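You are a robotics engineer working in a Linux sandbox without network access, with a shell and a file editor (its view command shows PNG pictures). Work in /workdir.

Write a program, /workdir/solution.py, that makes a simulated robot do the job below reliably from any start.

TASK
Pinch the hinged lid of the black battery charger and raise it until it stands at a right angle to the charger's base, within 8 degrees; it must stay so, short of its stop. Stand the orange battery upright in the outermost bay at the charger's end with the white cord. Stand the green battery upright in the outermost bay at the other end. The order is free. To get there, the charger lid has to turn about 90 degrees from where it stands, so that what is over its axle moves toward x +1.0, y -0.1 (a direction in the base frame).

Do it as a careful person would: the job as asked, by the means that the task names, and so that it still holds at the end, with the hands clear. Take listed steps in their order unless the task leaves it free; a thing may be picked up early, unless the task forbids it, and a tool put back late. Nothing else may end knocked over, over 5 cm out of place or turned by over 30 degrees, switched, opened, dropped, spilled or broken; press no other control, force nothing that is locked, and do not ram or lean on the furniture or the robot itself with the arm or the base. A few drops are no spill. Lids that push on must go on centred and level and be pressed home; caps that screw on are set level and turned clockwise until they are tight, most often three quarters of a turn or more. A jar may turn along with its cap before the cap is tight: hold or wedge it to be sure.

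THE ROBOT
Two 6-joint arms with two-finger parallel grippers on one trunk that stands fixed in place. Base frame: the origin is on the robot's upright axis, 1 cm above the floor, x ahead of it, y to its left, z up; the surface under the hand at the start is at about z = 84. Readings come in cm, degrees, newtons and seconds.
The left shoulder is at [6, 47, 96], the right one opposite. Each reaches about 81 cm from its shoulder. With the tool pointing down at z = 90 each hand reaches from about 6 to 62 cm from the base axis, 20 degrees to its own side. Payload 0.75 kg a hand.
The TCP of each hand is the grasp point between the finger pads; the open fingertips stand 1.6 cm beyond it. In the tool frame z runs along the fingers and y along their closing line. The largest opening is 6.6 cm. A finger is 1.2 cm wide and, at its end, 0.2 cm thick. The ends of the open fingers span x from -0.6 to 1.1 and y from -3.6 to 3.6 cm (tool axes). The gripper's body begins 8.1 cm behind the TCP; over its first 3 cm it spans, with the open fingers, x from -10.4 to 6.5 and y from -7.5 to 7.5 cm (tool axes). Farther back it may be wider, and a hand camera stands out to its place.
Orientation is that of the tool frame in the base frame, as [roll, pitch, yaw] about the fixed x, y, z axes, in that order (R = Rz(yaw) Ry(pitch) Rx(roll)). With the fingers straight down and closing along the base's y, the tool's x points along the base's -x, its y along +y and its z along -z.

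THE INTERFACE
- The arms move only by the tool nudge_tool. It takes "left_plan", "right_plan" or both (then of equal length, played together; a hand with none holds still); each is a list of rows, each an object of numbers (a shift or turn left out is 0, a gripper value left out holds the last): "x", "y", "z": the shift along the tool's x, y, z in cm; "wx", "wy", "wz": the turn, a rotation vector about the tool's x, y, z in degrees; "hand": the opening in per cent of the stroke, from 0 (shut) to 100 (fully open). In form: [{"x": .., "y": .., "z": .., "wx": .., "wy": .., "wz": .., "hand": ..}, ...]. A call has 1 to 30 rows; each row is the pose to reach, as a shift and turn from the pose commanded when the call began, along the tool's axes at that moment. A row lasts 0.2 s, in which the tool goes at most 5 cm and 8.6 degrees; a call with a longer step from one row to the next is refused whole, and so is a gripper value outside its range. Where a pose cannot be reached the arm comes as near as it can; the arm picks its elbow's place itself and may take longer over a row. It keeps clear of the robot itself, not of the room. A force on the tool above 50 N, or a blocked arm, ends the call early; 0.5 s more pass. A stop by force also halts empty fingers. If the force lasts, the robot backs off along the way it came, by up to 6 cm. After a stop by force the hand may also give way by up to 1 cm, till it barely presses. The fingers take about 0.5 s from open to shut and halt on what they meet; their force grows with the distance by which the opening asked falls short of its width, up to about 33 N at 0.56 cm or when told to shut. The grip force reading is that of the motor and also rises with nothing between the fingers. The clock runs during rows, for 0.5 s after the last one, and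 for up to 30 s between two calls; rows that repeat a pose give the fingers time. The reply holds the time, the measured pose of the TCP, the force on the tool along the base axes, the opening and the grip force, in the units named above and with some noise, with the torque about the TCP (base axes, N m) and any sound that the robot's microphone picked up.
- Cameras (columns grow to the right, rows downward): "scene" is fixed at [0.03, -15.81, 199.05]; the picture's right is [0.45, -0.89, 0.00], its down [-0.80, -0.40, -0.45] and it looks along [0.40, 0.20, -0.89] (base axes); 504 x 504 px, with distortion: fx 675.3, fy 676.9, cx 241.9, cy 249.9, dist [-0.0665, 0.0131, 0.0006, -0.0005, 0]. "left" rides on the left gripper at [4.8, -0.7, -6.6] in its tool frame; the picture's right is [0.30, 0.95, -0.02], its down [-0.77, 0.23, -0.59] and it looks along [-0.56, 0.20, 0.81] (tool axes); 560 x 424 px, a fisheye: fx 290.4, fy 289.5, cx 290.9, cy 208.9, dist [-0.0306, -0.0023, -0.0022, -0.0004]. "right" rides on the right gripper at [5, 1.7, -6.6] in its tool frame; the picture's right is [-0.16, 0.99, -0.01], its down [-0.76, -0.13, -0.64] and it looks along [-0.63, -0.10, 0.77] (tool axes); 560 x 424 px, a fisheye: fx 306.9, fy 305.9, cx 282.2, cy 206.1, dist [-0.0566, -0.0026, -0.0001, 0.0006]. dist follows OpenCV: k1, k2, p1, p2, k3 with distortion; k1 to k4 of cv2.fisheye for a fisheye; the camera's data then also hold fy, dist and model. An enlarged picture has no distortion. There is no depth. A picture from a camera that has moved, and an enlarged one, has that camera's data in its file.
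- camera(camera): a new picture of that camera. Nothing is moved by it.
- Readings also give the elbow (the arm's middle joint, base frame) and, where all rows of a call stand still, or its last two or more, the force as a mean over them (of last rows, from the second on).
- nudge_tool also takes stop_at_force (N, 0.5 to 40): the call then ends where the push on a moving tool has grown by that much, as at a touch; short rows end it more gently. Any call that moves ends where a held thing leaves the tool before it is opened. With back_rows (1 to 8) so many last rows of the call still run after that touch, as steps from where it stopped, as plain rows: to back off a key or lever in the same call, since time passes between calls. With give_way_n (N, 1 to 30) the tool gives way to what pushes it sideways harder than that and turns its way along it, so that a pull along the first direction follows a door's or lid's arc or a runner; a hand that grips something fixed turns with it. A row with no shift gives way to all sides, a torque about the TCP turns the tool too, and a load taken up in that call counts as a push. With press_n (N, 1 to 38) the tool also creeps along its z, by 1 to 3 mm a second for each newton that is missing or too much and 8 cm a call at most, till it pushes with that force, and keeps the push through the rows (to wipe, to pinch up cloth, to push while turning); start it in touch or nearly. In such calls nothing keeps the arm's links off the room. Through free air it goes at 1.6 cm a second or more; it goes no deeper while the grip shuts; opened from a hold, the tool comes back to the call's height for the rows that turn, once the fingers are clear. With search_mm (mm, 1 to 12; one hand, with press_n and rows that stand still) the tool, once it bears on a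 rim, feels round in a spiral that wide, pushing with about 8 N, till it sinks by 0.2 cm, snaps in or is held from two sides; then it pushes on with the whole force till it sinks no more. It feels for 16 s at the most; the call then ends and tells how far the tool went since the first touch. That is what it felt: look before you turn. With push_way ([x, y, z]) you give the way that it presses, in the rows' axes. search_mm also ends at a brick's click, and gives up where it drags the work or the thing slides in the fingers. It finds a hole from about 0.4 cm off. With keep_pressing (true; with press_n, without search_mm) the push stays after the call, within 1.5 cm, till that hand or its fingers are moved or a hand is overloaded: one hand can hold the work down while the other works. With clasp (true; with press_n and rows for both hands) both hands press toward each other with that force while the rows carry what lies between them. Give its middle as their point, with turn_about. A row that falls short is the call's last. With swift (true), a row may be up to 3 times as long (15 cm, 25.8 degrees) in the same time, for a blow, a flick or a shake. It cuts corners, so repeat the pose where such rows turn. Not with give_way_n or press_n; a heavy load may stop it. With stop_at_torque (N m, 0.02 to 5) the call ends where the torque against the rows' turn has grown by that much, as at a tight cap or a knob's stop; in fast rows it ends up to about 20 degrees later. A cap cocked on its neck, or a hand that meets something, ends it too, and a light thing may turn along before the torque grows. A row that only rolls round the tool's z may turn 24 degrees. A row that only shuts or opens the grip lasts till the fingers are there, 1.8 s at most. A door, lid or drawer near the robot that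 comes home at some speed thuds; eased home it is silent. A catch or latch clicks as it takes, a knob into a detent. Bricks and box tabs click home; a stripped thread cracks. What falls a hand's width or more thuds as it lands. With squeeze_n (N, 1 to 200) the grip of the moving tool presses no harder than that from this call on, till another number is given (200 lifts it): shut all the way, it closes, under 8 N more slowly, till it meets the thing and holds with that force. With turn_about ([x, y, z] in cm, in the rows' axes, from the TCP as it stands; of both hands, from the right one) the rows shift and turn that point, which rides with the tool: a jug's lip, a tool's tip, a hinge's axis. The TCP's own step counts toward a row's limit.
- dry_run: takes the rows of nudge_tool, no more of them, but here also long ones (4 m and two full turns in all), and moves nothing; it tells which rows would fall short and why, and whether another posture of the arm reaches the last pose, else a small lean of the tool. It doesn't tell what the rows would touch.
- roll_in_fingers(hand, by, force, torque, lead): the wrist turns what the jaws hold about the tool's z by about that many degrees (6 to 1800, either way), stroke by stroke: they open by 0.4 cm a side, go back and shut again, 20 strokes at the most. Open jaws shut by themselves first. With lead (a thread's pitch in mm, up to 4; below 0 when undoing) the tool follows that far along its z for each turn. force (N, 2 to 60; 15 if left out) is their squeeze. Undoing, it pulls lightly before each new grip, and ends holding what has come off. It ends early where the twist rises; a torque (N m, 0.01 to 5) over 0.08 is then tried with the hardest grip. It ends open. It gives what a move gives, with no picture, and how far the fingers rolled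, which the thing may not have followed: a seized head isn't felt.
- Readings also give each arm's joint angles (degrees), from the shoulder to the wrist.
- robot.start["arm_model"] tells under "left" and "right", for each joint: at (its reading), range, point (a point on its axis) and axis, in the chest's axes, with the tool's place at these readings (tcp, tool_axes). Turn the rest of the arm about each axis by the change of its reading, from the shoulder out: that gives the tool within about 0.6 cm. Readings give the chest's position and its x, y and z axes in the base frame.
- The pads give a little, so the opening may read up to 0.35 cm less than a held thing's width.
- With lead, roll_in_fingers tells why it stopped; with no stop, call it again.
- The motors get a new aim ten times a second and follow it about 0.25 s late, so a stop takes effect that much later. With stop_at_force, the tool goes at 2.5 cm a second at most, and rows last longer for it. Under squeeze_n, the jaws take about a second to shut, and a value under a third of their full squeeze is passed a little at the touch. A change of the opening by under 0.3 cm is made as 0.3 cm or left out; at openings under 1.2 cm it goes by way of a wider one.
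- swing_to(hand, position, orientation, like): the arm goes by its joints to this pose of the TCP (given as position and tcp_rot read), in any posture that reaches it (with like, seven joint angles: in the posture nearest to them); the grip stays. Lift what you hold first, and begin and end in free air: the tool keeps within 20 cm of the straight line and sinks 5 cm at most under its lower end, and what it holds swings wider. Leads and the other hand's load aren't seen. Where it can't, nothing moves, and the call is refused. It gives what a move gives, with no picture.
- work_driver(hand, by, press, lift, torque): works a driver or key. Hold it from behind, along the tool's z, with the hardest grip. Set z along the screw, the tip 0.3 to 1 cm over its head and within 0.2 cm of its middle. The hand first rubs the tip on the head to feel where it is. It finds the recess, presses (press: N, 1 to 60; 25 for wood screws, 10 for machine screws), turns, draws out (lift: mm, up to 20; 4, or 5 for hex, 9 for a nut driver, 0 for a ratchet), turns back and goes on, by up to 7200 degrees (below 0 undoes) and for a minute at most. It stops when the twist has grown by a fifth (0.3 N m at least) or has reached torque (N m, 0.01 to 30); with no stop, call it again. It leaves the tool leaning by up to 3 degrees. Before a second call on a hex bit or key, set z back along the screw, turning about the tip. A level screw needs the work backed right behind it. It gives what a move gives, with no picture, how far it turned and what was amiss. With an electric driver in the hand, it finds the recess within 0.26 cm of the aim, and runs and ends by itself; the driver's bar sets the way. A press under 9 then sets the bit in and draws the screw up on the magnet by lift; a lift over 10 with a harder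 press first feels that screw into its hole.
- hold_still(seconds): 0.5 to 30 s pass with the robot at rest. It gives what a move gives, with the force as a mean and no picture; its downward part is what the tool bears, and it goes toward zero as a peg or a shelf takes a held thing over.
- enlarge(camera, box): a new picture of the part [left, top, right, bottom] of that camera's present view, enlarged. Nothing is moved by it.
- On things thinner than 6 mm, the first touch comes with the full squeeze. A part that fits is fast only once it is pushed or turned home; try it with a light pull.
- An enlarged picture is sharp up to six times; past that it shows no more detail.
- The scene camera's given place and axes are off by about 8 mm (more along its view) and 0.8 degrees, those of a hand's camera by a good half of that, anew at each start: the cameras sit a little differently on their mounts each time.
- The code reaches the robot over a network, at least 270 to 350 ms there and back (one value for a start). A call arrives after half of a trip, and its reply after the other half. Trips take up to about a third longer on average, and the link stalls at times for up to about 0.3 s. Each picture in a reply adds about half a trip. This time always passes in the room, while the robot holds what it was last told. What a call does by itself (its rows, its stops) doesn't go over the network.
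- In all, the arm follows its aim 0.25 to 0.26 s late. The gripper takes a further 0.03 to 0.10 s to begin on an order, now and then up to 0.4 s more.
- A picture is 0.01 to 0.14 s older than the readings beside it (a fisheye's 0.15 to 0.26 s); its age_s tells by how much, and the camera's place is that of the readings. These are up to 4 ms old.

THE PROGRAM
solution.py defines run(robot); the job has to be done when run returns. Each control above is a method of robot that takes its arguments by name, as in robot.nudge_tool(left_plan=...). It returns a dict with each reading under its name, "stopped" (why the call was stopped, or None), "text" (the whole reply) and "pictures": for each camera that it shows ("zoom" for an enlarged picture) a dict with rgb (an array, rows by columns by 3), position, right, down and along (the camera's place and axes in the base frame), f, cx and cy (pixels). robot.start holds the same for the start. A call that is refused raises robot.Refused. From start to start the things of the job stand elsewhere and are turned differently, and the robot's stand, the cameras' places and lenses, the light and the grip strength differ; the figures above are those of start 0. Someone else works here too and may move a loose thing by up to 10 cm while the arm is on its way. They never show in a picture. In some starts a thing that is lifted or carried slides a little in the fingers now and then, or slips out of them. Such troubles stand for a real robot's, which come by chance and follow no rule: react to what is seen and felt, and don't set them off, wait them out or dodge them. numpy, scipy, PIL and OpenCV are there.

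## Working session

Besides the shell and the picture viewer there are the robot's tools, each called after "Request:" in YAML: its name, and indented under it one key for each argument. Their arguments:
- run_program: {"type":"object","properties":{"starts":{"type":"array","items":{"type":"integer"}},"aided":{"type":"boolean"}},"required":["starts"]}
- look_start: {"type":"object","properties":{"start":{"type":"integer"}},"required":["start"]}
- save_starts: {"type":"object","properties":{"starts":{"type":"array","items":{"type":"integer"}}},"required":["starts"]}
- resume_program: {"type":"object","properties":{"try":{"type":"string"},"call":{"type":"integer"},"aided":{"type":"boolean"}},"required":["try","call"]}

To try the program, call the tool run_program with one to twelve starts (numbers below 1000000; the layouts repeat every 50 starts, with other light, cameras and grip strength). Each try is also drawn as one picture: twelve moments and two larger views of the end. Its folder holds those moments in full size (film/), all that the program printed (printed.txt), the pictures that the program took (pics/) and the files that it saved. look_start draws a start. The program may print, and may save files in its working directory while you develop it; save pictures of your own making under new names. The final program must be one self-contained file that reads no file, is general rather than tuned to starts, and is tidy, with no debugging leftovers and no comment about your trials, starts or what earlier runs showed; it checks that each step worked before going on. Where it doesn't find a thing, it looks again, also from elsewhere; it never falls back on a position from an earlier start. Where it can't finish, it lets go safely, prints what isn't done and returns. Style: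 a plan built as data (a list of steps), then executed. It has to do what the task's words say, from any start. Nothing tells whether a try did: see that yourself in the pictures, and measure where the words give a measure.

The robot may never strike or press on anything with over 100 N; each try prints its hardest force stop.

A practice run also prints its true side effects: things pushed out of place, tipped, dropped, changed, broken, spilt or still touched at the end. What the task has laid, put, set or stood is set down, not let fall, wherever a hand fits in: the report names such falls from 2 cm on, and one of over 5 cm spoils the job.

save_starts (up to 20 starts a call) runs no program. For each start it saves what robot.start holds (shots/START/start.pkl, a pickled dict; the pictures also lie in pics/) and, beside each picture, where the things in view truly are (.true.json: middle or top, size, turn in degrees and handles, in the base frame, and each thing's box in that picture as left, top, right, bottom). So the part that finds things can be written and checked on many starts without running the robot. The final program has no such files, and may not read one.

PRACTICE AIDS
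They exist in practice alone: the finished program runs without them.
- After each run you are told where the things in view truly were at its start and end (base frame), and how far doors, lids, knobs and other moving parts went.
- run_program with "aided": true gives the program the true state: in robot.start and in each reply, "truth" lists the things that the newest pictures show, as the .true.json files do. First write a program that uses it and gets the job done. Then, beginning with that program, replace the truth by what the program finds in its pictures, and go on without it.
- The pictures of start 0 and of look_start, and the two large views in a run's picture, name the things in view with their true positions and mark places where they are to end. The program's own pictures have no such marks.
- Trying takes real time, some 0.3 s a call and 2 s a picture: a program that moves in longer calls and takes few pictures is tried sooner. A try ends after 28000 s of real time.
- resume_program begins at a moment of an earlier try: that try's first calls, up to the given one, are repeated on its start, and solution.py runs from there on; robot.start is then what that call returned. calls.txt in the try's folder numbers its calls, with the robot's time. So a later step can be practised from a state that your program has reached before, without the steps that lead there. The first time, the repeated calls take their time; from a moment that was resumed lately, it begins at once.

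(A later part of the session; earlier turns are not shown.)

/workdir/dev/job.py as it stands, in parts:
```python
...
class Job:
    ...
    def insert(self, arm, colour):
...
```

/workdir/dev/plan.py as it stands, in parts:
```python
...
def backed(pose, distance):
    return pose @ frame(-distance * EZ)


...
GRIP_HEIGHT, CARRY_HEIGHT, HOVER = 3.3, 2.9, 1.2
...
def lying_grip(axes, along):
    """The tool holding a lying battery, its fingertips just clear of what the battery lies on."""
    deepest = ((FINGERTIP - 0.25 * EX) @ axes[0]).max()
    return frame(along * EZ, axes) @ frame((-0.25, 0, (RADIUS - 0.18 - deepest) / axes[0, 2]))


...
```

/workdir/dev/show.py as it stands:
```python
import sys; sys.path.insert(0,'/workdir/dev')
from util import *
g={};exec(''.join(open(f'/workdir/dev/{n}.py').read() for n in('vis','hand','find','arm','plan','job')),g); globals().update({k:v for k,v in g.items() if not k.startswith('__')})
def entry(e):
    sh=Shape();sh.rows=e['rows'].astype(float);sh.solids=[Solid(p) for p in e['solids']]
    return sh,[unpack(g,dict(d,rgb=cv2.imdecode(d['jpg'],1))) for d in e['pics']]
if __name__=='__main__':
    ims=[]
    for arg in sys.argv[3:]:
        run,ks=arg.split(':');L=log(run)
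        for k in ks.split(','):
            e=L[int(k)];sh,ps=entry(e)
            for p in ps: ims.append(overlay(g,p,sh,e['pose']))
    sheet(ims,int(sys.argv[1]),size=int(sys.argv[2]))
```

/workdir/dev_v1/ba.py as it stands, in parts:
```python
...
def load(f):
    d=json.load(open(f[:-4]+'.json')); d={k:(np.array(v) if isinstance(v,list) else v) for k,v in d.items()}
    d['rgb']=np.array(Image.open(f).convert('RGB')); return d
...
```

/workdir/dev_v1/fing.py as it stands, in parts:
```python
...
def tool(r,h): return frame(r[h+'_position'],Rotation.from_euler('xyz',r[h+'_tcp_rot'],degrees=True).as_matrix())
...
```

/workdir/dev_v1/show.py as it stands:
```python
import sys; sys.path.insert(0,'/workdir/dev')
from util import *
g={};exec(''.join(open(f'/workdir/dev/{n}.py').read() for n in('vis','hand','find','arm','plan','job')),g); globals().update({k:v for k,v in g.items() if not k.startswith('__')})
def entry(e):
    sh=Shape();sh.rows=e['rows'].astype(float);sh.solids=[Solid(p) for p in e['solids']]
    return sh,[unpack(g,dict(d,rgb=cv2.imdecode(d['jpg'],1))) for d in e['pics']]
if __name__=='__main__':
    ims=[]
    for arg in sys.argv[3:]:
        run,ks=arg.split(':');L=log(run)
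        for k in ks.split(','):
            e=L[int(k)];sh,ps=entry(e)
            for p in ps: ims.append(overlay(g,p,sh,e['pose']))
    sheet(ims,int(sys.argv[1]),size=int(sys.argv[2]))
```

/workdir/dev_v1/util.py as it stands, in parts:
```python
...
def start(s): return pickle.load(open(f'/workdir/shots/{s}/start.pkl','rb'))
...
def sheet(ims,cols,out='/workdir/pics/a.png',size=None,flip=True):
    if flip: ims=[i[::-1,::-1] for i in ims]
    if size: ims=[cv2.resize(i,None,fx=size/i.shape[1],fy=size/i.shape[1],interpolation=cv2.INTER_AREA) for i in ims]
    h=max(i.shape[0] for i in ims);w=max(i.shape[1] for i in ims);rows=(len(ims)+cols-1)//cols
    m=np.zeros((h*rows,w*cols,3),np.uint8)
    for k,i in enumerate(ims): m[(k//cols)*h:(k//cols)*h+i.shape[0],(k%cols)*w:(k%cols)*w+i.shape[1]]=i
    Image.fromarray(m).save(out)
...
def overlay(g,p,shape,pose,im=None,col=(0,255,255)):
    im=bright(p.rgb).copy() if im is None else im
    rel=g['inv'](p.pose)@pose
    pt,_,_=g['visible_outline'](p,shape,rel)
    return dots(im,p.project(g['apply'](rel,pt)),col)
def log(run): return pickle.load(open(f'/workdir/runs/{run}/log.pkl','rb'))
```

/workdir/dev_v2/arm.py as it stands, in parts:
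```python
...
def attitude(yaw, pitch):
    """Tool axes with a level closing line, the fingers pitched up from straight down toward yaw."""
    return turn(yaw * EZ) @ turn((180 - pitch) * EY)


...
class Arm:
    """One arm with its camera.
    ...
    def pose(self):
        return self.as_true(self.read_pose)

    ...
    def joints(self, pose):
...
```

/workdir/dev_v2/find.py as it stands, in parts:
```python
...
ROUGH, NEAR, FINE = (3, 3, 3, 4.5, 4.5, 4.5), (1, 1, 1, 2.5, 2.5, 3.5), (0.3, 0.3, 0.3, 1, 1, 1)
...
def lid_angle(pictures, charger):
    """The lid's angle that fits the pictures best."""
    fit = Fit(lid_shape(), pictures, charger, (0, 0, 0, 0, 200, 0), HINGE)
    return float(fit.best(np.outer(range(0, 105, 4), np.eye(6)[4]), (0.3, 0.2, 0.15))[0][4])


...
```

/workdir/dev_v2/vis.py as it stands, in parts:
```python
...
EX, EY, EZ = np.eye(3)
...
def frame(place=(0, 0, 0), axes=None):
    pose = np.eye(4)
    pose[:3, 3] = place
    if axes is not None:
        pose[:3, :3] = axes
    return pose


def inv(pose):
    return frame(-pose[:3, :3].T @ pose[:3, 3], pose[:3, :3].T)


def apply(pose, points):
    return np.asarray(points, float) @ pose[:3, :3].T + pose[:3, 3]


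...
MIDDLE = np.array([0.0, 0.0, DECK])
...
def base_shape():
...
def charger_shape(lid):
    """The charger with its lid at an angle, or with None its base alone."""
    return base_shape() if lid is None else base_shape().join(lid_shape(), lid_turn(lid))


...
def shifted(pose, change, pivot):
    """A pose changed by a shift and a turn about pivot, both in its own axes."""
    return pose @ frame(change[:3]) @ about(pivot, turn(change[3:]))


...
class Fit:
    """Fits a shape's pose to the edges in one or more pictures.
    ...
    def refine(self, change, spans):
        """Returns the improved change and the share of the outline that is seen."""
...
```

```bash
cd /workdir && python3 - <<'E'
import sys; sys.path.insert(0,'dev')
from show import *
L=log('017_start33')
e=[x for x in L[:285] if x.get('arm')=='left'][-1];M=e['mount'];C=e['charger']
class R: start=start(33)
arm=Arm(R,'left',dict(R.start))
print(R.start['arm_model']['left']['range'], arm.upper,arm.fore,arm.hand,arm.shoulder)
grip=lying_grip(attitude(0,65),GRIP_HEIGHT)
for k,b in zip((285,287,289,301,303,305),(7,3,0)*2):
    sh,ps=entry(L[k]);tool=ps[0].pose@inv(M);want=backed(L[k]['guess']@grip,b)
    print(k,arm.joints(want).round(1),arm.joints(tool).round(1),want[:3,3],tool[:3,3],apply(tool,-arm.hand*EZ),apply(tool,(-10.4,0,-12)))
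E
python3 - <<'E'
from PIL import Image
a=Image.open('/workdir/runs/017_start33/film/10_1056s.png');print(a.size);a.resize((a.width*2,a.height*2),Image.LANCZOS).save('/workdir/pics/a.png')
E
python3 -c "
import json,glob
for f in glob.glob('/workdir/shots/33/pics/*.true.json'):
    d=json.load(open(f))
    for t in (d if isinstance(d,list) else d['things']):
        if 'charger' not in t['name']: print(f[-16:],t['name'],t.get('centre'),t.get('size'),t.get('foot_top_z'))
"
```

```text
[[-175.0, 175.0], [-104.0, 70.0], [0.0, 0.0], [2.0, 178.0], [-175.0, 175.0], [-105.0, 126.0], [-175.0, 175.0]] 30.58252278671595 30.00642764475638 19.971464643335494 [ 6.01 46.99 96.  ]
285 [-33.3  65.   20.6 -12.1 116.5 -29.7] [-33.8  66.   13.6 -10.1 114.9 -20.9] [45.82 16.38 93.1 ] [47.78 15.19 94.84] [ 53.73  15.01 113.9 ] [ 60.89  12.22 103.29]
287 [-33.9  59.4  38.3 -11.8 104.4 -28.7] [-34.9  58.1  35.5 -10.3  99.7 -20.3] [44.15 16.61 89.47] [46.12 14.76 91.14] [ 51.88  15.01 110.26] [59.2  12.17 99.76]
289 [-34.4  57.6  46.9 -12.   97.5 -28.4] [-34.5  57.9  42.1 -10.3  95.3 -20.2] [42.89 16.75 86.75] [45.39 15.56 88.06] [ 51.7   15.55 107.01] [58.76 13.06 96.26]
301 [-33.5  64.   22.5 -12.2 115.6 -29.9] [-33.8  66.6  14.1 -10.3 115.7 -21.9] [45.54 16.3  93.14] [47.41 15.39 94.15] [ 53.92  14.9  113.02] [ 60.81  12.44 102.15]
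303 [-34.   58.6  39.8 -12.2 103.6 -29.6] [-34.1  60.7  34.8 -10.5 101.9 -21.8] [43.87 16.56 89.52] [45.88 15.68 89.38] [ 52.82  15.29 108.11] [59.55 13.16 97.07]
305 [-34.6  57.1  47.8 -12.2  97.  -28.9] [-34.4  57.6  43.  -10.6  95.8 -21.3] [42.61 16.67 86.8 ] [44.98 15.9  88.  ] [ 51.66  15.74 106.82] [58.55 13.54 95.9 ]
(640, 400)
_scene.true.json rechargeable battery [39.8, 15.7, 87.5] [1.4, 1.4, 5.0] [84.9, 90.0]
_scene.true.json rechargeable battery [35.1, -0.4, 87.5] [1.4, 1.4, 5.0] [84.9, 90.0]
_scene.true.json torch crank [64.8, -6.7, 91.4] None None
_scene.true.json torch switch [67.7, -11.9, 89.8] None None
_scene.true.json soap flaker crank [59.2, -36.1, 94.7] None None
_scene.true.json dynamo torch [67.3, -9.1, 87.4] [14.5, 5.6, 5.0] [84.9, 89.9]
_right.true.json rechargeable battery [39.8, 15.7, 87.5] [1.4, 1.4, 5.0] [84.9, 90.0]
_right.true.json rechargeable battery [35.1, -0.4, 87.5] [1.4, 1.4, 5.0] [84.9, 90.0]
_right.true.json torch crank [64.8, -6.7, 91.4] None None
_right.true.json torch switch [67.7, -11.9, 89.8] None None
_right.true.json soap flaker crank [59.2, -36.1, 94.7] None None
_right.true.json dynamo torch [67.3, -9.1, 87.4] [14.5, 5.6, 5.0] [84.9, 89.9]
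0_left.true.json rechargeable battery [39.8, 15.7, 87.5] [1.4, 1.4, 5.0] [84.9, 90.0]
0_left.true.json rechargeable battery [35.1, -0.4, 87.5] [1.4, 1.4, 5.0] [84.9, 90.0]
0_left.true.json torch crank [64.8, -6.7, 91.4] None None
0_left.true.json torch switch [67.7, -11.9, 89.8] None None
0_left.true.json soap flaker crank [59.2, -36.1, 94.7] None None
0_left.true.json dynamo torch [67.3, -9.1, 87.4] [14.5, 5.6, 5.0] [84.9, 89.9]
```

View /workdir/pics/a.png

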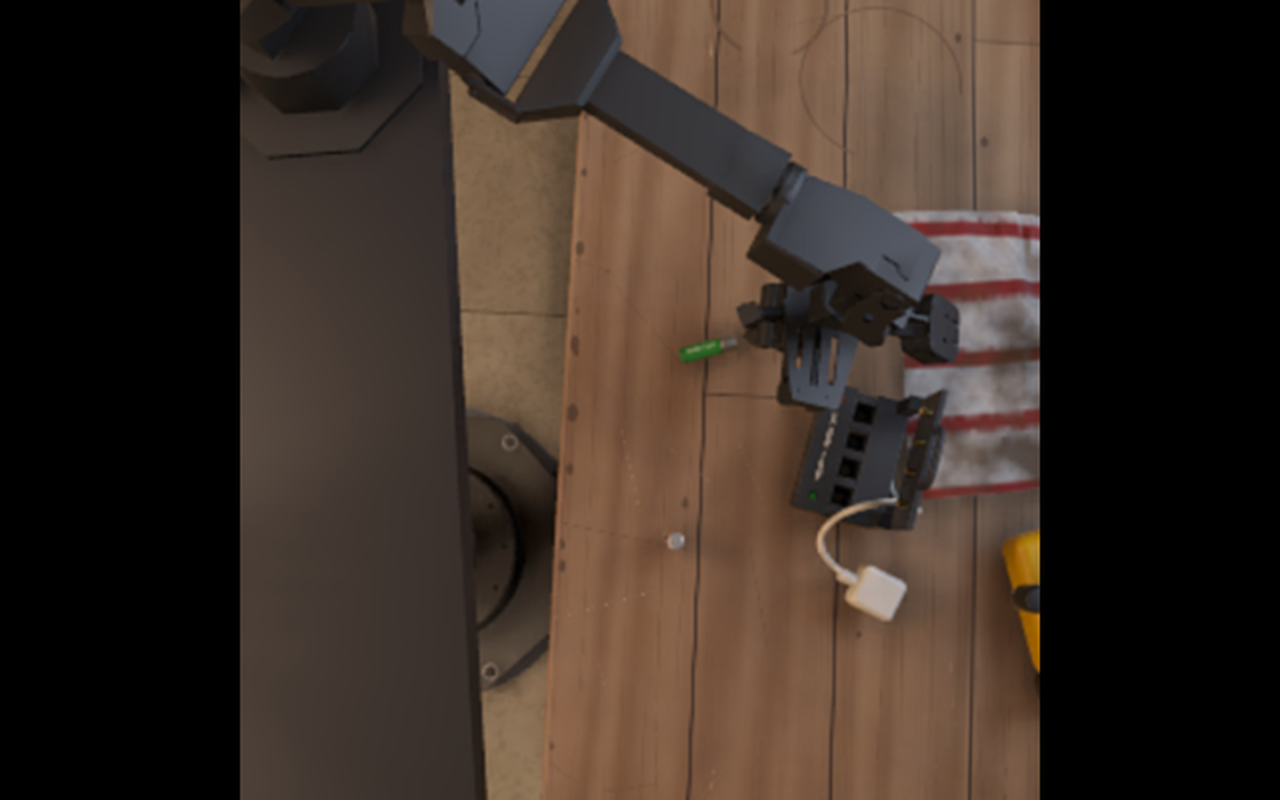

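```bash
cd /workdir && for s in 37 38 39 30; do echo == $s; grep -E "SURVEY|FOUND|PLAN|PICKED|MEASURE|FAULT|TROUBLE|creep" runs/017_start$s/trace.txt | cut -c1-190; done
```

```text
== 37
SURVEY t 12.3 [45.2   5.85 84.6 ] yaw 3.3 lid 0.1 cord -1 [0.55 0.18]
FOUND t 19.5 orange [ -2.81 -18.91  -0.09] [0. 0. 1.]
FOUND t 22.5 green [-5.2  10.85 -0.12] [0. 0. 1.]
SURVEY t 95.6 [45.01  5.95 84.27] yaw 3.2 lid 90.3 cord -1 [0.55 0.18]
FOUND t 104.2 orange [ -3.24 -19.41  -0.09] [0. 0. 1.]
PLAN right cost 1.49 1.44 True [ 0.37  0.34 -0.87] [-6.3 -3.6  4.2] [0. 0. 1.]
PICKED right 1.23 [42. 29. 95.  0. 25. -3.] [-0.13 -0.43 -0.46]
 MEASURE t 135.1 orange h 0.90 miss [61.34  1.7 ] mm tilt 1.1 held [ 0.23 -0.    0.7 ] [-0.52 -0.   -0.86] 1.23
 MEASURE t 144.9 orange h 0.74 miss [18.95  2.63] mm tilt 1.2 held [0.2  0.01 0.75] [-0.52  0.01 -0.85] 1.23
  creep 0.7 7 -0.1,0.1,8.3 -0.3,-0.3,7.8 -0.5,-1.4,7.8 0.1,-0.6,5.0 0.2,-0.6,5.0 0.2,-0.6,4.9 0.1,0.1,2.9
 MEASURE t 160.0 orange h 0.30 miss [-0.34  0.11] mm tilt 1.6 held [0.16 0.   0.82] [-0.54  0.01 -0.84] 1.23
  creep -0.35 9 -0.2,0.6,0.8 -0.3,0.3,0.9 -0.3,0.3,0.9 -0.6,0.4,1.0 -0.6,0.4,1.0 -1.4,0.1,1.4 -0.8,0.3,-0.2 -0.1,0.7,-2.1 0.4,0.5,-4.1
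 MEASURE t 175.0 orange h -0.43 miss [0.13 0.49] mm tilt 0.3 held [ 0.18 -0.    0.78] [-0.52  0.01 -0.85] 1.23
 MEASURE t 181.0 orange h -1.62 miss [-0.69 -1.38] mm tilt 0.4 held [0.2  0.01 0.77] [-0.51  0.01 -0.86] 1.23
SURVEY t 195.4 [44.91  5.76 84.14] yaw 4.1 lid 90.2 orange[-0.06 -3.55  1.2 ] [-0.01 -0.    1.  ] cord -1 [0.55 0.18]
FOUND t 202.8 green [-5.02 11.   -0.07] [0. 0. 1.]
PLAN left cost 1.33 1.44 True [ 0.42 -0.28 -0.87] [-6.3  3.6  4.2] [-0. -0.  1.]
PICKED left 1.23 [-46.  23. 106.  17.  24. -23.] [-0.11 -0.23 -0.21]
TROUBLE t 230.9 the left arm was stopped: stopped in row 7 (left hand): the held thing left the tool; the commanded pose is now the measured one
SURVEY t 244.9 [45.06  5.45 84.37] yaw 3.4 lid 89.9 orange[-0.05 -3.55  1.17] [-0.01  0.    1.  ] cord -1 [0.55 0.18]
FOUND t 252.2 green [-9.32  8.52 -0.09] [0. 0. 1.]
PLAN left cost 1.31 1.44 True [ 0.38 -0.32 -0.87] [-6.3  3.6  4.2] [0. 0. 1.]
PICKED left 1.23 [-52.  22. 107.  16.  25. -23.] [-0.12 -0.33 -0.  ]
 MEASURE t 285.4 green h 0.82 miss [65.04  2.38] mm tilt 3.9 held [0.22 0.05 0.91] [-0.54 -0.   -0.84] 1.23
 MEASURE t 296.3 green h -0.53 miss [43.17 12.2 ] mm tilt 3.7 held [1.14 0.04 2.02] [-0.46  0.   -0.89] 1.23
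  creep 0.7 9 -0.5,-1.1,8.2 -0.9,-0.9,7.6 -1.3,-0.5,7.9 -1.3,-0.5,7.9 -0.7,0.5,7.8 -0.7,0.5,7.8 -0.7,0.5,7.8 -0.7,0.5,7.9 -0.2,0.1,6.8
 MEASURE t 319.7 green h 0.51 miss [ 0.87 -7.6 ] mm tilt 0.6 held [1.08 0.08 2.21] [-0.49  0.01 -0.87] 1.23
  creep 0.7 7 1.9,-6.5,5.1 2.8,-5.9,5.2 1.9,-4.9,6.6 1.5,-2.9,7.1 0.7,-2.3,6.5 0.5,-0.9,6.7 -0.2,0.0,6.2
 MEASURE t 332.1 green h 0.60 miss [-1.34 -0.18] mm tilt 0.7 held [1.08 0.07 2.2 ] [-0.49  0.01 -0.87] 1.23
  creep 0.7 9 -0.6,0.3,5.9 -0.6,0.3,5.9 -0.6,0.3,5.9 0.0,0.8,6.0 0.0,0.8,6.0 0.0,0.8,6.0 0.3,0.5,5.5 0.6,0.4,4.7 0.0,-0.1,4.7
 MEASURE t 346.8 green h 0.47 miss [-0.1   0.29] mm tilt 0.9 held [1.08 0.07 2.2 ] [-0.5   0.01 -0.87] 1.23
  creep -0.35 23 -0.1,0.7,3.5 -0.1,0.7,3.5 -0.3,-0.4,3.0 -0.3,-0.4,3.0 -0.3,-0.4,3.0 -0.3,-0.4,2.9 -0.3,-0.4,2.9 -0.3,-0.4,2.9 -0.3,-0.4,2.9 0.3,0.6,3.0 0.4,0.5,2.7 0.4,0.5,2.7 0.4,0.5,2.7 0
 MEASURE t 379.2 green h -0.39 miss [ 0.4  -0.67] mm tilt 0.6 held [1.07 0.07 2.16] [-0.48  0.   -0.88] 1.23
 MEASURE t 384.3 green h -1.78 miss [-2.81  2.36] mm tilt 0.4 held [1.07 0.08 2.16] [-0.48  0.01 -0.88] 1.23
SURVEY t 398.5 [46.89  5.73 84.19] yaw -6.9 lid 89.9 green[0.01 3.6  1.19] [-0. -0.  1.] orange[-0.06 -3.55  1.18] [-0.01 -0.    1.  ] cord -1 [0.54 0.18]
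== 38
SURVEY t 11.4 [47.76  7.23 84.55] yaw -2.7 lid 0.0 cord -1 [0.42 0.18]
FOUND t 17.9 orange [ -2.01 -15.64  -0.1 ] [0. 0. 1.]
FOUND t 20.3 green [-1.75  7.98 -0.07] [0. 0. 1.]
SURVEY t 93.6 [47.62  6.71 84.38] yaw -2.2 lid 89.8 cord -1 [0.42 0.18]
FOUND t 101.1 orange [ -2.68 -15.5   -0.11] [0. 0. 1.]
PLAN right cost 1.59 1.44 True [ 0.35  0.35 -0.87] [-6.3 -3.6  4.2] [ 0. -0.  1.]
PICKED right 1.26 [47. 35. 86. -7. 27.  4.] [ 0.6  -0.3  -0.28]
 MEASURE t 131.8 orange h 1.22 miss [66.19 -0.11] mm tilt 2.2 held [ 0.25 -0.04  0.64] [-0.52 -0.01 -0.85] 1.26
 MEASURE t 142.4 orange h 0.96 miss [18.27 -2.21] mm tilt 0.9 held [ 0.22 -0.05  0.64] [-0.52 -0.01 -0.86] 1.26
  creep 0.7 7 -0.5,1.1,8.1 -0.9,0.8,8.7 -0.9,0.8,8.7 -0.0,0.1,8.6 0.1,-0.0,8.3 -0.6,-0.7,9.0 0.0,0.1,6.9
 MEASURE t 158.2 orange h 0.68 miss [ 0.07 -0.03] mm tilt 0.5 held [ 0.25 -0.03  0.62] [-0.52  0.01 -0.85] 1.26
  creep -0.35 19 0.3,-0.5,5.7 0.3,-0.6,5.0 0.7,-0.7,2.0 0.9,-0.3,1.3 0.9,-0.3,1.3 0.9,-0.3,1.3 0.8,-0.3,1.3 0.1,0.4,1.1 0.1,0.4,1.1 0.0,0.4,0.9 0.0,0.4,0.9 -0.8,-0.4,0.8 -0.8,-0.4,0.8 -0.8,-
 MEASURE t 184.5 orange h -0.40 miss [ 0.44 -0.  ] mm tilt 0.4 held [ 0.26 -0.04  0.61] [-0.52 -0.01 -0.85] 1.26
 MEASURE t 189.8 orange h -1.82 miss [-0.24 -1.48] mm tilt 1.1 held [ 0.24 -0.05  0.66] [-0.53 -0.01 -0.85] 1.26
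SURVEY t 203.5 [47.7   6.79 84.54] yaw -2.1 lid 89.4 orange[-0.09 -3.68  1.13] [-0.    0.01  1.  ] cord -1 [0.42 0.18]
FOUND t 210.8 green [-1.86  8.61 -0.05] [0. 0. 1.]
PLAN left cost 1.47 1.44 True [ 0.28 -0.42 -0.87] [-6.3  3.6  4.2] [0. 0. 1.]
PICKED left 1.25 [-33.  33.  89. -24.  35.  41.] [-0.02  0.11 -0.17]
TROUBLE t 234.3 the left arm was stopped: stopped in row 8 (left hand): the held thing left the tool; the commanded pose is now the measured one
SURVEY t 248.4 [47.67  6.69 84.6 ] yaw -2.1 lid 89.3 orange[-0.04 -3.63  1.12] [-0.02 -0.01  1.  ] cord -1 [0.42 0.18]
FOUND t 255.8 green [-6.86  9.39 -0.04] [0. 0. 1.]
PLAN left cost 1.32 1.44 True [ 0.38 -0.33 -0.87] [-6.3  3.6  4.2] [ 0. -0.  1.]
PICKED left 1.25 [-39.  25. 102.  -8.  25.   9.] [-0.19 -0.11  0.08]
 MEASURE t 287.4 green h 1.43 miss [62.96 -0.47] mm tilt 3.6 held [0.17 0.05 0.81] [-0.52  0.01 -0.85] 1.25
 MEASURE t 296.5 green h 0.70 miss [19.08 -0.8 ] mm tilt 3.7 held [0.15 0.05 0.74] [-0.5   0.   -0.86] 1.25
  creep 0.7 19 -0.7,-0.5,8.8 -0.7,-0.5,8.8 -0.8,-0.4,9.2 -0.8,-0.5,8.5 -0.8,-0.5,8.5 -0.8,-0.4,8.5 0.3,0.7,8.8 0.3,0.7,8.8 -0.8,1.4,9.2 0.7,0.7,6.4 0.7,0.7,6.4 0.8,0.6,6.0 0.5,0.2,6.0 -0.6,-
 MEASURE t 325.2 green h 0.58 miss [-0.77 -1.34] mm tilt 0.6 held [0.16 0.06 0.75] [-0.5   0.   -0.86] 1.25
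  creep 0.7 19 -0.4,-0.8,5.8 -0.4,-0.8,5.9 0.4,0.3,5.6 0.5,0.4,5.6 0.5,0.4,5.6 0.5,0.4,5.6 0.5,0.4,5.6 0.5,0.4,5.6 0.1,0.8,6.0 0.1,0.8,6.0 0.1,0.8,6.0 -0.8,-0.1,6.2 -0.8,-0.1,6.2 -0.8,-0.1,6
 MEASURE t 351.5 green h 0.55 miss [0.22 0.04] mm tilt 0.6 held [0.16 0.05 0.74] [-0.5   0.01 -0.86] 1.25
  creep -0.35 16 0.3,-0.1,4.0 0.1,0.1,3.8 0.2,0.2,3.2 0.2,0.0,2.7 0.2,0.5,1.9 0.2,0.5,1.8 0.7,0.1,1.0 0.7,0.1,1.0 0.7,0.1,1.0 0.7,0.1,1.0 0.7,0.1,1.0 0.4,0.2,0.0 0.4,0.1,-0.4 -0.9,-0.1,-0.6 
 MEASURE t 374.6 green h -0.38 miss [-0.26 -0.26] mm tilt 0.3 held [0.17 0.06 0.71] [-0.49  0.01 -0.87] 1.25
 MEASURE t 379.8 green h -1.74 miss [-2.24  1.96] mm tilt 0.4 held [0.16 0.04 0.68] [-0.48  0.   -0.88] 1.25
SURVEY t 393.8 [47.73  6.81 84.56] yaw -1.9 lid 89.1 orange[-0.1  -3.67  1.11] [-0.    0.01  1.  ] green[0.02 3.65 1.17] [0.   0.01 1.  ] cord -1 [0.42 0.18]
== 39
SURVEY t 12.3 [48.81  2.4  84.47] yaw 4.5 lid 0.0 cord -1 [0.42 0.18]
FOUND t 19.8 orange [ -4.14 -22.85  -0.13] [0. 0. 1.]
FOUND t 22.8 green [-7.87 13.69 -0.12] [0. 0. 1.]
SURVEY t 97.3 [48.19  2.   83.87] yaw 2.4 lid 89.5 cord -1 [0.42 0.18]
FOUND t 105.4 orange [ -4.25 -23.37  -0.05] [0. 0. 1.]
PLAN right cost 1.43 1.44 True [ 0.37  0.34 -0.87] [-6.3 -3.6  4.2] [-0.  0.  1.]
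PICKED right 1.24 [ 28.  26. 100.  27.  25. -39.] [-1.67 -0.24 -0.97]
 MEASURE t 137.8 orange h 0.87 miss [54.22 -0.57] mm tilt 1.4 held [ 0.32 -0.03  0.68] [-0.52 -0.01 -0.85] 1.24
 MEASURE t 148.7 orange h 0.99 miss [21.22  0.37] mm tilt 2.7 held [ 0.32 -0.03  0.64] [-0.5  -0.   -0.87] 1.24
  creep 0.7 5 0.1,-0.2,8.1 0.1,-0.2,7.7 -0.5,-1.0,7.4 -1.2,-0.6,7.4 -0.2,-0.1,4.3
 MEASURE t 162.3 orange h 0.26 miss [0.26 2.03] mm tilt 1.6 held [ 0.37 -0.03  0.69] [-0.52 -0.   -0.85] 1.24
  creep 0.7 7 0.3,2.0,2.6 -0.2,1.7,3.5 -1.1,0.8,3.6 -0.5,0.1,3.7 -0.5,0.1,3.7 -0.5,0.1,3.7 -0.1,-0.3,3.7
 MEASURE t 175.3 orange h 0.37 miss [-0.14 -0.38] mm tilt 1.3 held [ 0.37 -0.03  0.68] [-0.52 -0.   -0.85] 1.24
  creep -0.35 6 -0.0,-0.1,2.5 0.2,-0.3,1.4 0.0,-0.6,0.4 0.4,-0.0,-1.9 0.1,-0.2,-2.2 0.4,-0.4,-4.3
 MEASURE t 186.6 orange h -0.47 miss [ 0.46 -0.37] mm tilt 2.1 held [ 0.35 -0.03  0.73] [-0.53  0.   -0.85] 1.24
 MEASURE t 192.1 orange h -1.87 miss [-0.5  -1.55] mm tilt 3.1 held [ 0.38 -0.03  0.74] [-0.54 -0.   -0.84] 1.24
SURVEY t 206.5 [47.79  2.08 83.83] yaw 4.4 lid 88.9 orange[-0.04 -3.63  1.16] [-0.  0.  1.] cord -1 [0.42 0.18]
FOUND t 214.1 green [-7.59 13.81 -0.05] [0. 0. 1.]
PLAN left cost 1.38 1.44 True [ 0.41 -0.28 -0.87] [-6.3  3.6  4.2] [-0.  0.  1.]
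PICKED left 1.24 [-45.  24. 104.  14.  24. -28.] [-0.67 -0.38 -0.53]
 MEASURE t 249.3 green h 1.32 miss [64.57  3.91] mm tilt 0.9 held [ 0.05 -0.06  0.6 ] [-0.49 -0.02 -0.87] 1.24
 MEASURE t 258.9 green h 0.72 miss [18.66  3.  ] mm tilt 1.2 held [-0.05  0.01  0.69] [-0.5  -0.   -0.86] 1.24
  creep 0.7 6 -0.5,-0.6,9.3 -0.6,-0.4,8.4 -0.6,-0.4,8.4 -0.2,-0.7,7.8 -0.2,-0.7,7.8 -0.2,-0.1,7.0
 MEASURE t 273.2 green h 0.70 miss [ 0.29 -0.15] mm tilt 0.4 held [-0.04  0.02  0.67] [-0.51 -0.   -0.86] 1.24
  creep -0.35 36 -0.1,0.1,6.1 -0.6,1.1,6.2 -0.8,1.3,6.3 -0.8,1.3,6.3 -0.3,0.3,3.3 0.4,-0.0,1.7 0.4,-0.0,1.7 0.4,-0.0,1.7 0.4,-0.0,1.7 0.4,-0.0,1.7 0.4,-0.0,1.7 0.4,-0.0,1.7 0.4,-0.0,1.7 -0.5
 MEASURE t 323.1 green h -0.44 miss [-0.12  0.33] mm tilt 1.2 held [-0.09  0.03  0.73] [-0.51 -0.   -0.86] 1.24
 MEASURE t 328.7 green h -1.78 miss [-2.76  3.76] mm tilt 2.0 held [-0.11  0.05  0.74] [-0.5  -0.   -0.87] 1.24
SURVEY t 343.4 [47.79  1.91 83.79] yaw 3.8 lid 88.7 orange[-0.07 -3.62  1.14] [ 0. -0.  1.] green[-0.05  3.51  1.16] [ 0.02 -0.    1.  ] cord -1 [0.42 0.18]
== 30
SURVEY t 12.1 [48.7  11.19 85.62] yaw 4.5 lid -0.1 cord -1 [0.42 0.21]
FOUND t 21.9 orange [-14.43 -12.68  -0.19] [0. 0. 1.]
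FOUND t 24.8 green [-11.07  20.26  -0.1 ] [0. 0. 1.]
SURVEY t 98.5 [48.16 10.65 84.9 ] yaw 1.2 lid 90.0 cord -1 [0.42 0.19]
FOUND t 110.9 orange [-13.36 -13.56  -0.  ] [0. 0. 1.]
PLAN left cost 1.41 1.44 True [ 0.25 -0.43 -0.87] [-6.3 -3.6  4.2] [ 0. -0.  1.]
PICKED left 1.23 [-62.  42.  72.   8.  36.  -9.] [ 0.33  0.21 -0.39]
 MEASURE t 142.1 orange h 0.86 miss [69.9  -0.21] mm tilt 2.5 held [0.22 0.06 0.6 ] [-0.51 -0.01 -0.86] 1.23
 MEASURE t 151.1 orange h 1.20 miss [16.65  3.64] mm tilt 1.8 held [0.26 0.03 0.56] [-0.49 -0.02 -0.87] 1.23
  creep 0.7 40 -0.7,-0.8,8.7 -0.7,-0.8,8.7 -0.7,-0.8,9.2 -0.7,-0.8,9.2 -0.7,-0.8,9.2 0.1,-0.2,9.3 0.5,0.5,9.0 0.3,1.1,8.8 0.3,1.1,8.8 -0.1,1.3,9.1 -0.3,1.5,9.2 0.2,1.4,8.6 -0.2,-0.5,6.0 -0.2
 MEASURE t 207.0 orange h 0.28 miss [0.89 1.58] mm tilt 2.9 held [0.25 0.01 0.66] [-0.52  0.   -0.85] 1.23
  creep 0.7 19 1.2,-0.2,7.8 1.2,-0.2,7.8 1.2,-0.3,7.8 1.0,0.1,7.8 1.0,0.1,7.8 0.2,0.3,9.2 -0.2,-0.2,9.2 -0.7,0.7,9.6 -0.7,0.7,9.6 -0.7,0.8,9.4 -0.7,0.8,9.4 -0.2,0.2,8.0 0.4,-0.6,5.3 0.4,-0.7
 MEASURE t 237.2 orange h 0.68 miss [-0.4  -1.04] mm tilt 1.0 held [0.27 0.01 0.6 ] [-0.51  0.   -0.86] 1.23
  creep 0.7 33 -0.6,-1.1,7.7 -0.2,-0.6,7.7 -0.2,-0.6,7.7 -0.2,-0.6,7.7 0.2,-0.2,7.6 0.2,-0.2,7.6 -0.0,0.3,8.2 -0.5,0.9,8.7 -1.2,1.4,9.1 -0.7,0.9,7.8 -0.5,0.3,6.4 -0.5,0.3,6.4 0.4,-0.8,4.5 0.
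 MEASURE t 281.5 orange h 0.49 miss [ 0.14 -0.55] mm tilt 0.8 held [ 0.26 -0.    0.61] [-0.52 -0.   -0.86] 1.23
  creep -0.35 15 0.2,-0.6,5.0 -0.2,0.0,5.2 -0.6,0.8,5.7 -0.6,0.8,5.7 -0.6,0.9,5.7 0.1,0.2,3.3 0.1,0.3,2.6 0.1,0.3,1.8 0.6,-0.2,-0.4 0.1,-0.2,-0.3 -0.0,-0.2,-0.6 0.4,-0.4,-2.8 -0.1,-0.3,-2.9 
 MEASURE t 303.4 orange h -0.37 miss [-0.48 -0.16] mm tilt 2.3 held [0.27 0.01 0.62] [-0.51  0.   -0.86] 1.23
 MEASURE t 309.1 orange h -1.76 miss [-2.76  1.71] mm tilt 2.8 held [0.25 0.04 0.65] [-0.51  0.01 -0.86] 1.23
SURVEY t 323.9 [47.93 10.94 84.78] yaw 1.7 lid 89.4 orange[ 0.02 -3.57  1.13] [0.02 0.01 1.  ] cord -1 [0.42 0.19]
FOUND t 332.1 green [-11.41  19.71   0.08] [0. 0. 1.]
PLAN left cost 1.19 1.44 True [ 0.47 -0.17 -0.87] [-6.3  3.6  4.2] [-0.  0.  1.]
PICKED left 1.25 [-37.   4. 127.  31.  24. -44.] [ 0.35  0.4  -0.76]
FAULT ('at_green', (-5.0, 3, 0.8), (30, 0, 0))
TROUBLE t 368.5 dropped
SURVEY t 397.1 [48.51 11.1  85.15] yaw 2.3 lid 88.7 orange[ 0.04 -3.54  1.14] [0.01 0.   1.  ] cord -1 [0.42 0.23]
FOUND t 403.3 green [-5.58  3.44  0.74] [ 0.05 -1.    0.  ]
PLAN left cost 0.84 4.87 False [0.94 0.34 0.  ] [-11.38  10.85   0.72] [-0.89 -0.46  0.  ]
PICKED left 4.94 [-51.  42.  73.  22.  58. -66.] [-0.07  0.32 -0.55]
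SURVEY t 446.7 [48.53 11.23 85.22] yaw 2.5 lid 88.3 orange[ 0.03 -3.55  1.13] [0.01 0.01 1.  ] cord -1 [0.42 0.21]
FOUND t 452.9 green [-10.74  10.8    0.72] [-0.87 -0.5   0.  ]
PLAN left cost 0.21 1.44 True [ 0.86  0.   -0.52] [-6.3  3.6  4.2] [0. 0. 1.]
PICKED left 1.23 [-60.  27. 101.  38.  57.  66.] [ 0.04  0.53 -0.78]
TROUBLE t 505.9 the two cameras disagree on the green battery
SURVEY t 557.0 [48.59 11.31 85.38] yaw 2.7 lid 88.1 orange[ 0.03 -3.57  1.09] [0.01 0.01 1.  ] cord -1 [0.42 0.2 ]
FOUND t 563.3 green [-10.79  11.11   0.68] [-0.87 -0.49  0.  ]
PLAN left cost 0.22 1.44 True [ 0.86  0.   -0.52] [-6.3  3.6  4.2] [ 0. -0.  1.]
PICKED left 1.23 [-60.  27. 101.  38.  57.  66.] [ 0.08  0.68 -0.57]
 MEASURE t 616.7 green h 1.06 miss [59.21 -6.93] mm tilt 5.1 held [ 0.36 -0.11  0.9 ] [-0.87 -0.02 -0.49] 1.23
 MEASURE t 625.0 green h 0.92 miss [18.4   0.52] mm tilt 0.7 held [0.13 0.06 1.23] [-0.87 -0.   -0.49] 1.23
  creep 0.7 10 -0.3,-0.1,8.9 -0.4,0.0,7.1 -0.7,0.5,7.1 -0.7,0.5,6.8 -0.8,0.6,6.9 -0.8,0.7,6.9 -0.8,0.7,6.9 -0.5,0.6,6.5 -0.4,0.3,6.1 -0.1,-0.3,5.3
 MEASURE t 642.8 green h 0.59 miss [-0.44  0.06] mm tilt 0.4 held [0.1  0.07 1.27] [-0.87  0.   -0.49] 1.23
  creep -0.35 17 -0.0,-0.5,5.0 -0.2,-0.5,5.2 -0.5,-0.2,5.5 0.5,0.6,4.1 0.6,0.3,3.8 0.5,0.5,4.0 0.5,0.5,4.0 0.5,0.4,3.9 0.0,-0.3,3.9 -0.1,0.0,3.4 -0.1,-0.5,1.3 -0.1,-0.5,1.2 -0.2,-0.5,0.7 -0.
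 MEASURE t 667.0 green h -0.43 miss [-0.07  1.14] mm tilt 1.4 held [0.12 0.08 1.28] [-0.87  0.01 -0.48] 1.23
 MEASURE t 671.9 green h -1.86 miss [-1.89  2.02] mm tilt 1.2 held [0.13 0.07 1.26] [-0.87  0.01 -0.49] 1.23
SURVEY t 686.7 [48.59 11.4  85.35] yaw 2.9 lid 88.0 orange[ 0.03 -3.57  1.11] [0.01 0.01 1.  ] green[-0.03  3.58  1.19] [-0.02 -0.    1.  ] cord -1 [0.42 0.2 ]
```

```bash
cd /workdir && grep -B9 SURVEY runs/017_start39/trace.txt | grep -E "fit_charger|sight|SURVEY" | cut -c1-110; python3 - <<'E'
import sys; sys.path.insert(0,'dev')
from show import *
L=log('017_start39')
ks=[k for k,e in enumerate(L) if e['by']=='survey'][::4]
ims=[]
for k in ks[1:]:
    e=L[k];sh,ps=entry(e);C=e['guess']@frame((0,3.6,-1.2))
    for p in ps: p.blockers=p.blockers[:12]
    print(k,[round(lid_angle([p],C),1) for p in ps],lid_angle(ps,C))
for p in ps: ims.append(overlay(g,p,charger_shape(88.7),C))
sheet(ims,2,size=700)
E
```

```text
  sight left [-0.65 -1.47  0.76] [-1.1 -1.7  4.9]
   fit#4 fit_charger [-0.63  2.73 -0.21] [3.  2.9 0.1] sup 0.62
  sight right [-0.33 -1.63  0.29] [ 3.7 -0.2 -1.7]
SURVEY t 12.3 [48.81  2.4  84.47] yaw 4.5 lid 0.0 cord -1 [0.42 0.18]
  sight right [-0.37  0.71 -0.35] [-0.4 -1.5 -3.2]
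   fit#26 fit_charger [-0.52 -0.16 -0.63] [-0.1  0.5 -1.1] sup 0.56
  sight left [ 0.05 -0.23  0.54] [-1.1 -1.2  5.1]
   fit#27 fit_charger [-1.93  3.36  0.7 ] [ 3.5 -2.2  3.9] sup 0.47
  sight right [ 1.26 -0.15  0.66] [ 2.4  2.5 -0.2]
SURVEY t 97.3 [48.19  2.   83.87] yaw 2.4 lid 89.5 cord -1 [0.42 0.18]
   fit#68 fit_charger [-0.92 -0.41 -0.73] [ 0.8 -0.5 -0. ] sup 0.56
  sight left [0.96 0.55 0.09] [ 1.5 -0.1  7. ]
   fit#69 fit_charger [0.14 0.15 0.17] [ 0.7 -2.2  1.3] sup 0.51
  sight right [-0.16  0.42 -0.01] [3.5 2.6 1.8]
SURVEY t 206.5 [47.79  2.08 83.83] yaw 4.4 lid 88.9 orange[-0.04 -3.63  1.16] [-0.  0.  1.] cord -1 [0.42 0.18
   fit#106 fit_charger [-0.56 -0.68 -0.14] [-0.  -1.2 -0.6] sup 0.58
  sight left [-0.18  0.03  0.06] [ 0.4 -0.3  5.3]
   fit#107 fit_charger [-2.81  1.79 -1.1 ] [1.4 0.8 2.7] sup 0.53
  sight right [ 0.18 -0.02  0.04] [ 2.5  2.9 -0. ]
SURVEY t 343.4 [47.79  1.91 83.79] yaw 3.8 lid 88.7 orange[-0.07 -3.62  1.14] [ 0. -0.  1.] green[-0.05  3.51 
28 [86.7, 89.8] 89.5615932978958
70 [88.8, 89.0] 88.8864786315342
108 [88.6, 88.7] 88.69422806474732
```

View /workdir/pics/a.png

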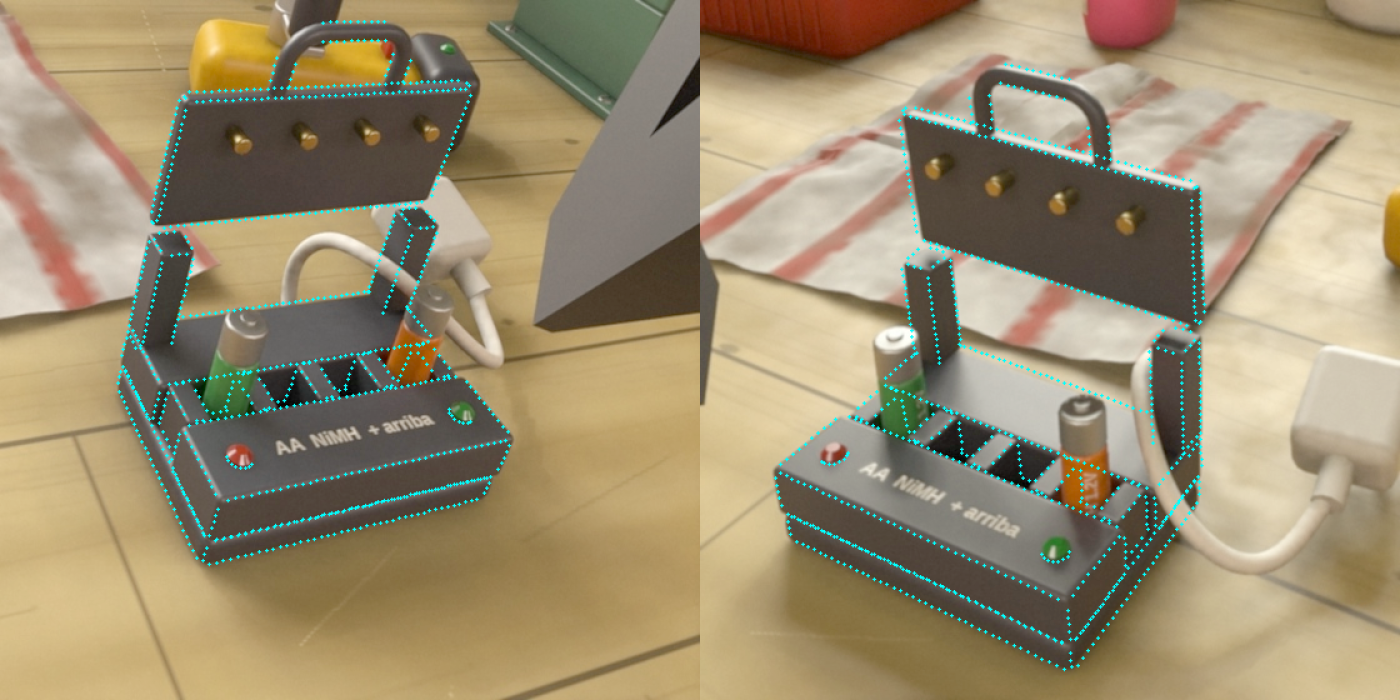

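```bash
cd /workdir && cat runs/017_start39/printed.txt; ls runs/017_start39/pics | tail -5; cat > dev/l1.py <<'E'
import sys,glob; sys.path.insert(0,'/workdir/dev')
from show import *
for r in sorted(sum((glob.glob('/workdir/runs/%s_start*'%a) for a in sys.argv[1:]),[])):
  L=log(r.split('/')[-1])
  ks=[k for k,e in enumerate(L) if e['by']=='survey'][::4]
  out=[]
  for k in (ks[1],ks[-1]):
    e=L[k];sh,ps=entry(e);C=e['guess']@frame((0,3.6,-1.2))
    for p in ps: p.blockers=p.blockers[:12]
    a=lid_angle(ps,C)
    for p in ps:
        f=Fit(base_shape(),[p],C,NEAR,MIDDLE);ch,s=f.refine(np.zeros(6),(0.2,0.15,0.12,0.1,0.08,0.08))
        p.pose=C@inv(shifted(C,ch,MIDDLE))@p.pose
    out.append('%.1f -> %.1f %s'%(a,lid_angle(ps,C),[round(lid_angle([p],C),1) for p in ps]))
  print(r[-11:],*out,sep='   |  ')
E
python3 dev/l1.py 016 & python3 dev/l1.py 017 > /tmp/o17; wait; cat /tmp/o17
```

```text
lid 88.7 wall 596
216_zoom.png
223_zoom.json
223_zoom.png
224_zoom.json
224_zoom.png
016_start12   |  90.3 -> 88.6 [88.2, 88.7]   |  89.2 -> 88.4 [88.3, 88.6]
016_start13   |  90.0 -> 89.6 [89.5, 89.7]   |  89.7 -> 90.0 [90.1, 90.2]
016_start16   |  90.5 -> 91.1 [90.9, 91.2]   |  90.6 -> 91.1 [91.0, 91.1]
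016_start18   |  90.5 -> 90.4 [90.4, 89.7]   |  90.5 -> 90.2 [89.9, 89.6]
016_start19   |  90.0 -> 88.6 [88.2, 88.9]   |  89.6 -> 88.9 [88.7, 89.1]
016_start20   |  90.3 -> 89.5 [89.6, 88.9]   |  89.6 -> 89.3 [89.1, 89.8]
016_start22   |  90.0 -> 88.8 [88.7, 89.2]   |  89.4 -> 88.9 [88.8, 88.7]
016_start24   |  90.1 -> 89.2 [88.9, 89.4]   |  89.9 -> 89.4 [89.3, 90.7]
016_start25   |  91.0 -> 92.0 [92.0, 93.0]   |  91.5 -> 92.1 [92.0, 92.5]
016_start26   |  91.1 -> 92.7 [92.9, 91.7]   |  91.9 -> 92.7 [93.0, 92.7]
016_start27   |  88.3 -> 89.6 [11.3, 89.7]   |  87.9 -> 88.1 [88.0, 89.3]
016_start28   |  90.5 -> 89.2 [88.7, 90.3]   |  89.4 -> 89.5 [88.9, 89.9]
017_start29   |  90.3 -> 90.2 [90.1, 90.3]   |  90.0 -> 90.2 [90.2, 90.3]
017_start30   |  89.8 -> 88.1 [88.0, 84.0]   |  88.0 -> 88.3 [88.2, 89.2]
017_start31   |  90.3 -> 90.4 [90.3, 90.6]   |  89.9 -> 90.8 [90.4, 90.7]
017_start32   |  90.0 -> 88.3 [88.2, 88.4]   |  89.5 -> 88.4 [88.2, 88.7]
017_start33   |  65.3 -> 65.2 [65.5, 63.9]   |  89.4 -> 90.1 [89.7, 91.1]
017_start34   |  90.4 -> 89.6 [89.5, 89.8]   |  90.4 -> 89.8 [89.8, 89.7]
017_start35   |  90.4 -> 89.1 [89.1, 89.3]   |  90.2 -> 89.2 [89.3, 89.2]
017_start36   |  91.0 -> 91.5 [91.1, 92.4]   |  91.1 -> 91.4 [91.3, 91.3]
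017_start37   |  90.3 -> 89.3 [89.4, 89.3]   |  89.9 -> 89.7 [89.4, 89.8]
017_start38   |  89.8 -> 89.1 [89.0, 89.1]   |  89.1 -> 89.1 [88.9, 89.2]
017_start39   |  89.6 -> 87.6 [86.5, 87.7]   |  88.7 -> 87.9 [86.3, 88.0]
```

```bash
cd /workdir && grep -B7 "two cameras" runs/017_start30/trace.txt | cut -c1-130; k=$(grep -B2 "two cameras" runs/017_start30/trace.txt | head -1 | sed 's/.*fit#\([0-9]*\).*/\1/'); python3 dev/show.py 4 350 017_start30:$((k-2)),$((k-1)),$k
```

```text
PICKED left 1.23 [-60.  27. 101.  38.  57.  66.] [ 0.04  0.53 -0.78]
   fit#126 fit_charger [-0.85  0.18  0.4 ] [-0.2 -0.9 -0.4] sup 0.46
  sight left [ 0.95  0.34 -1.07] [ 2.5  1.1 -0.8]
   fit#127 fit_charger [0.06 0.4  0.46] [ 0.7  0.3 -0.5] sup 0.69
  sight right [-0.03 -0.18 -0.34] [0.9 0.  4.1]
   fit#128 fit_battery [-0.1  -0.04  0.01] [ 1.5 -1.9  0. ] sup 0.48
   fit#129 fit_battery [-0.18  0.07  0.02] [-0.8 -3.2  0. ] sup 0.46
TROUBLE t 505.9 the two cameras disagree on the green battery
```

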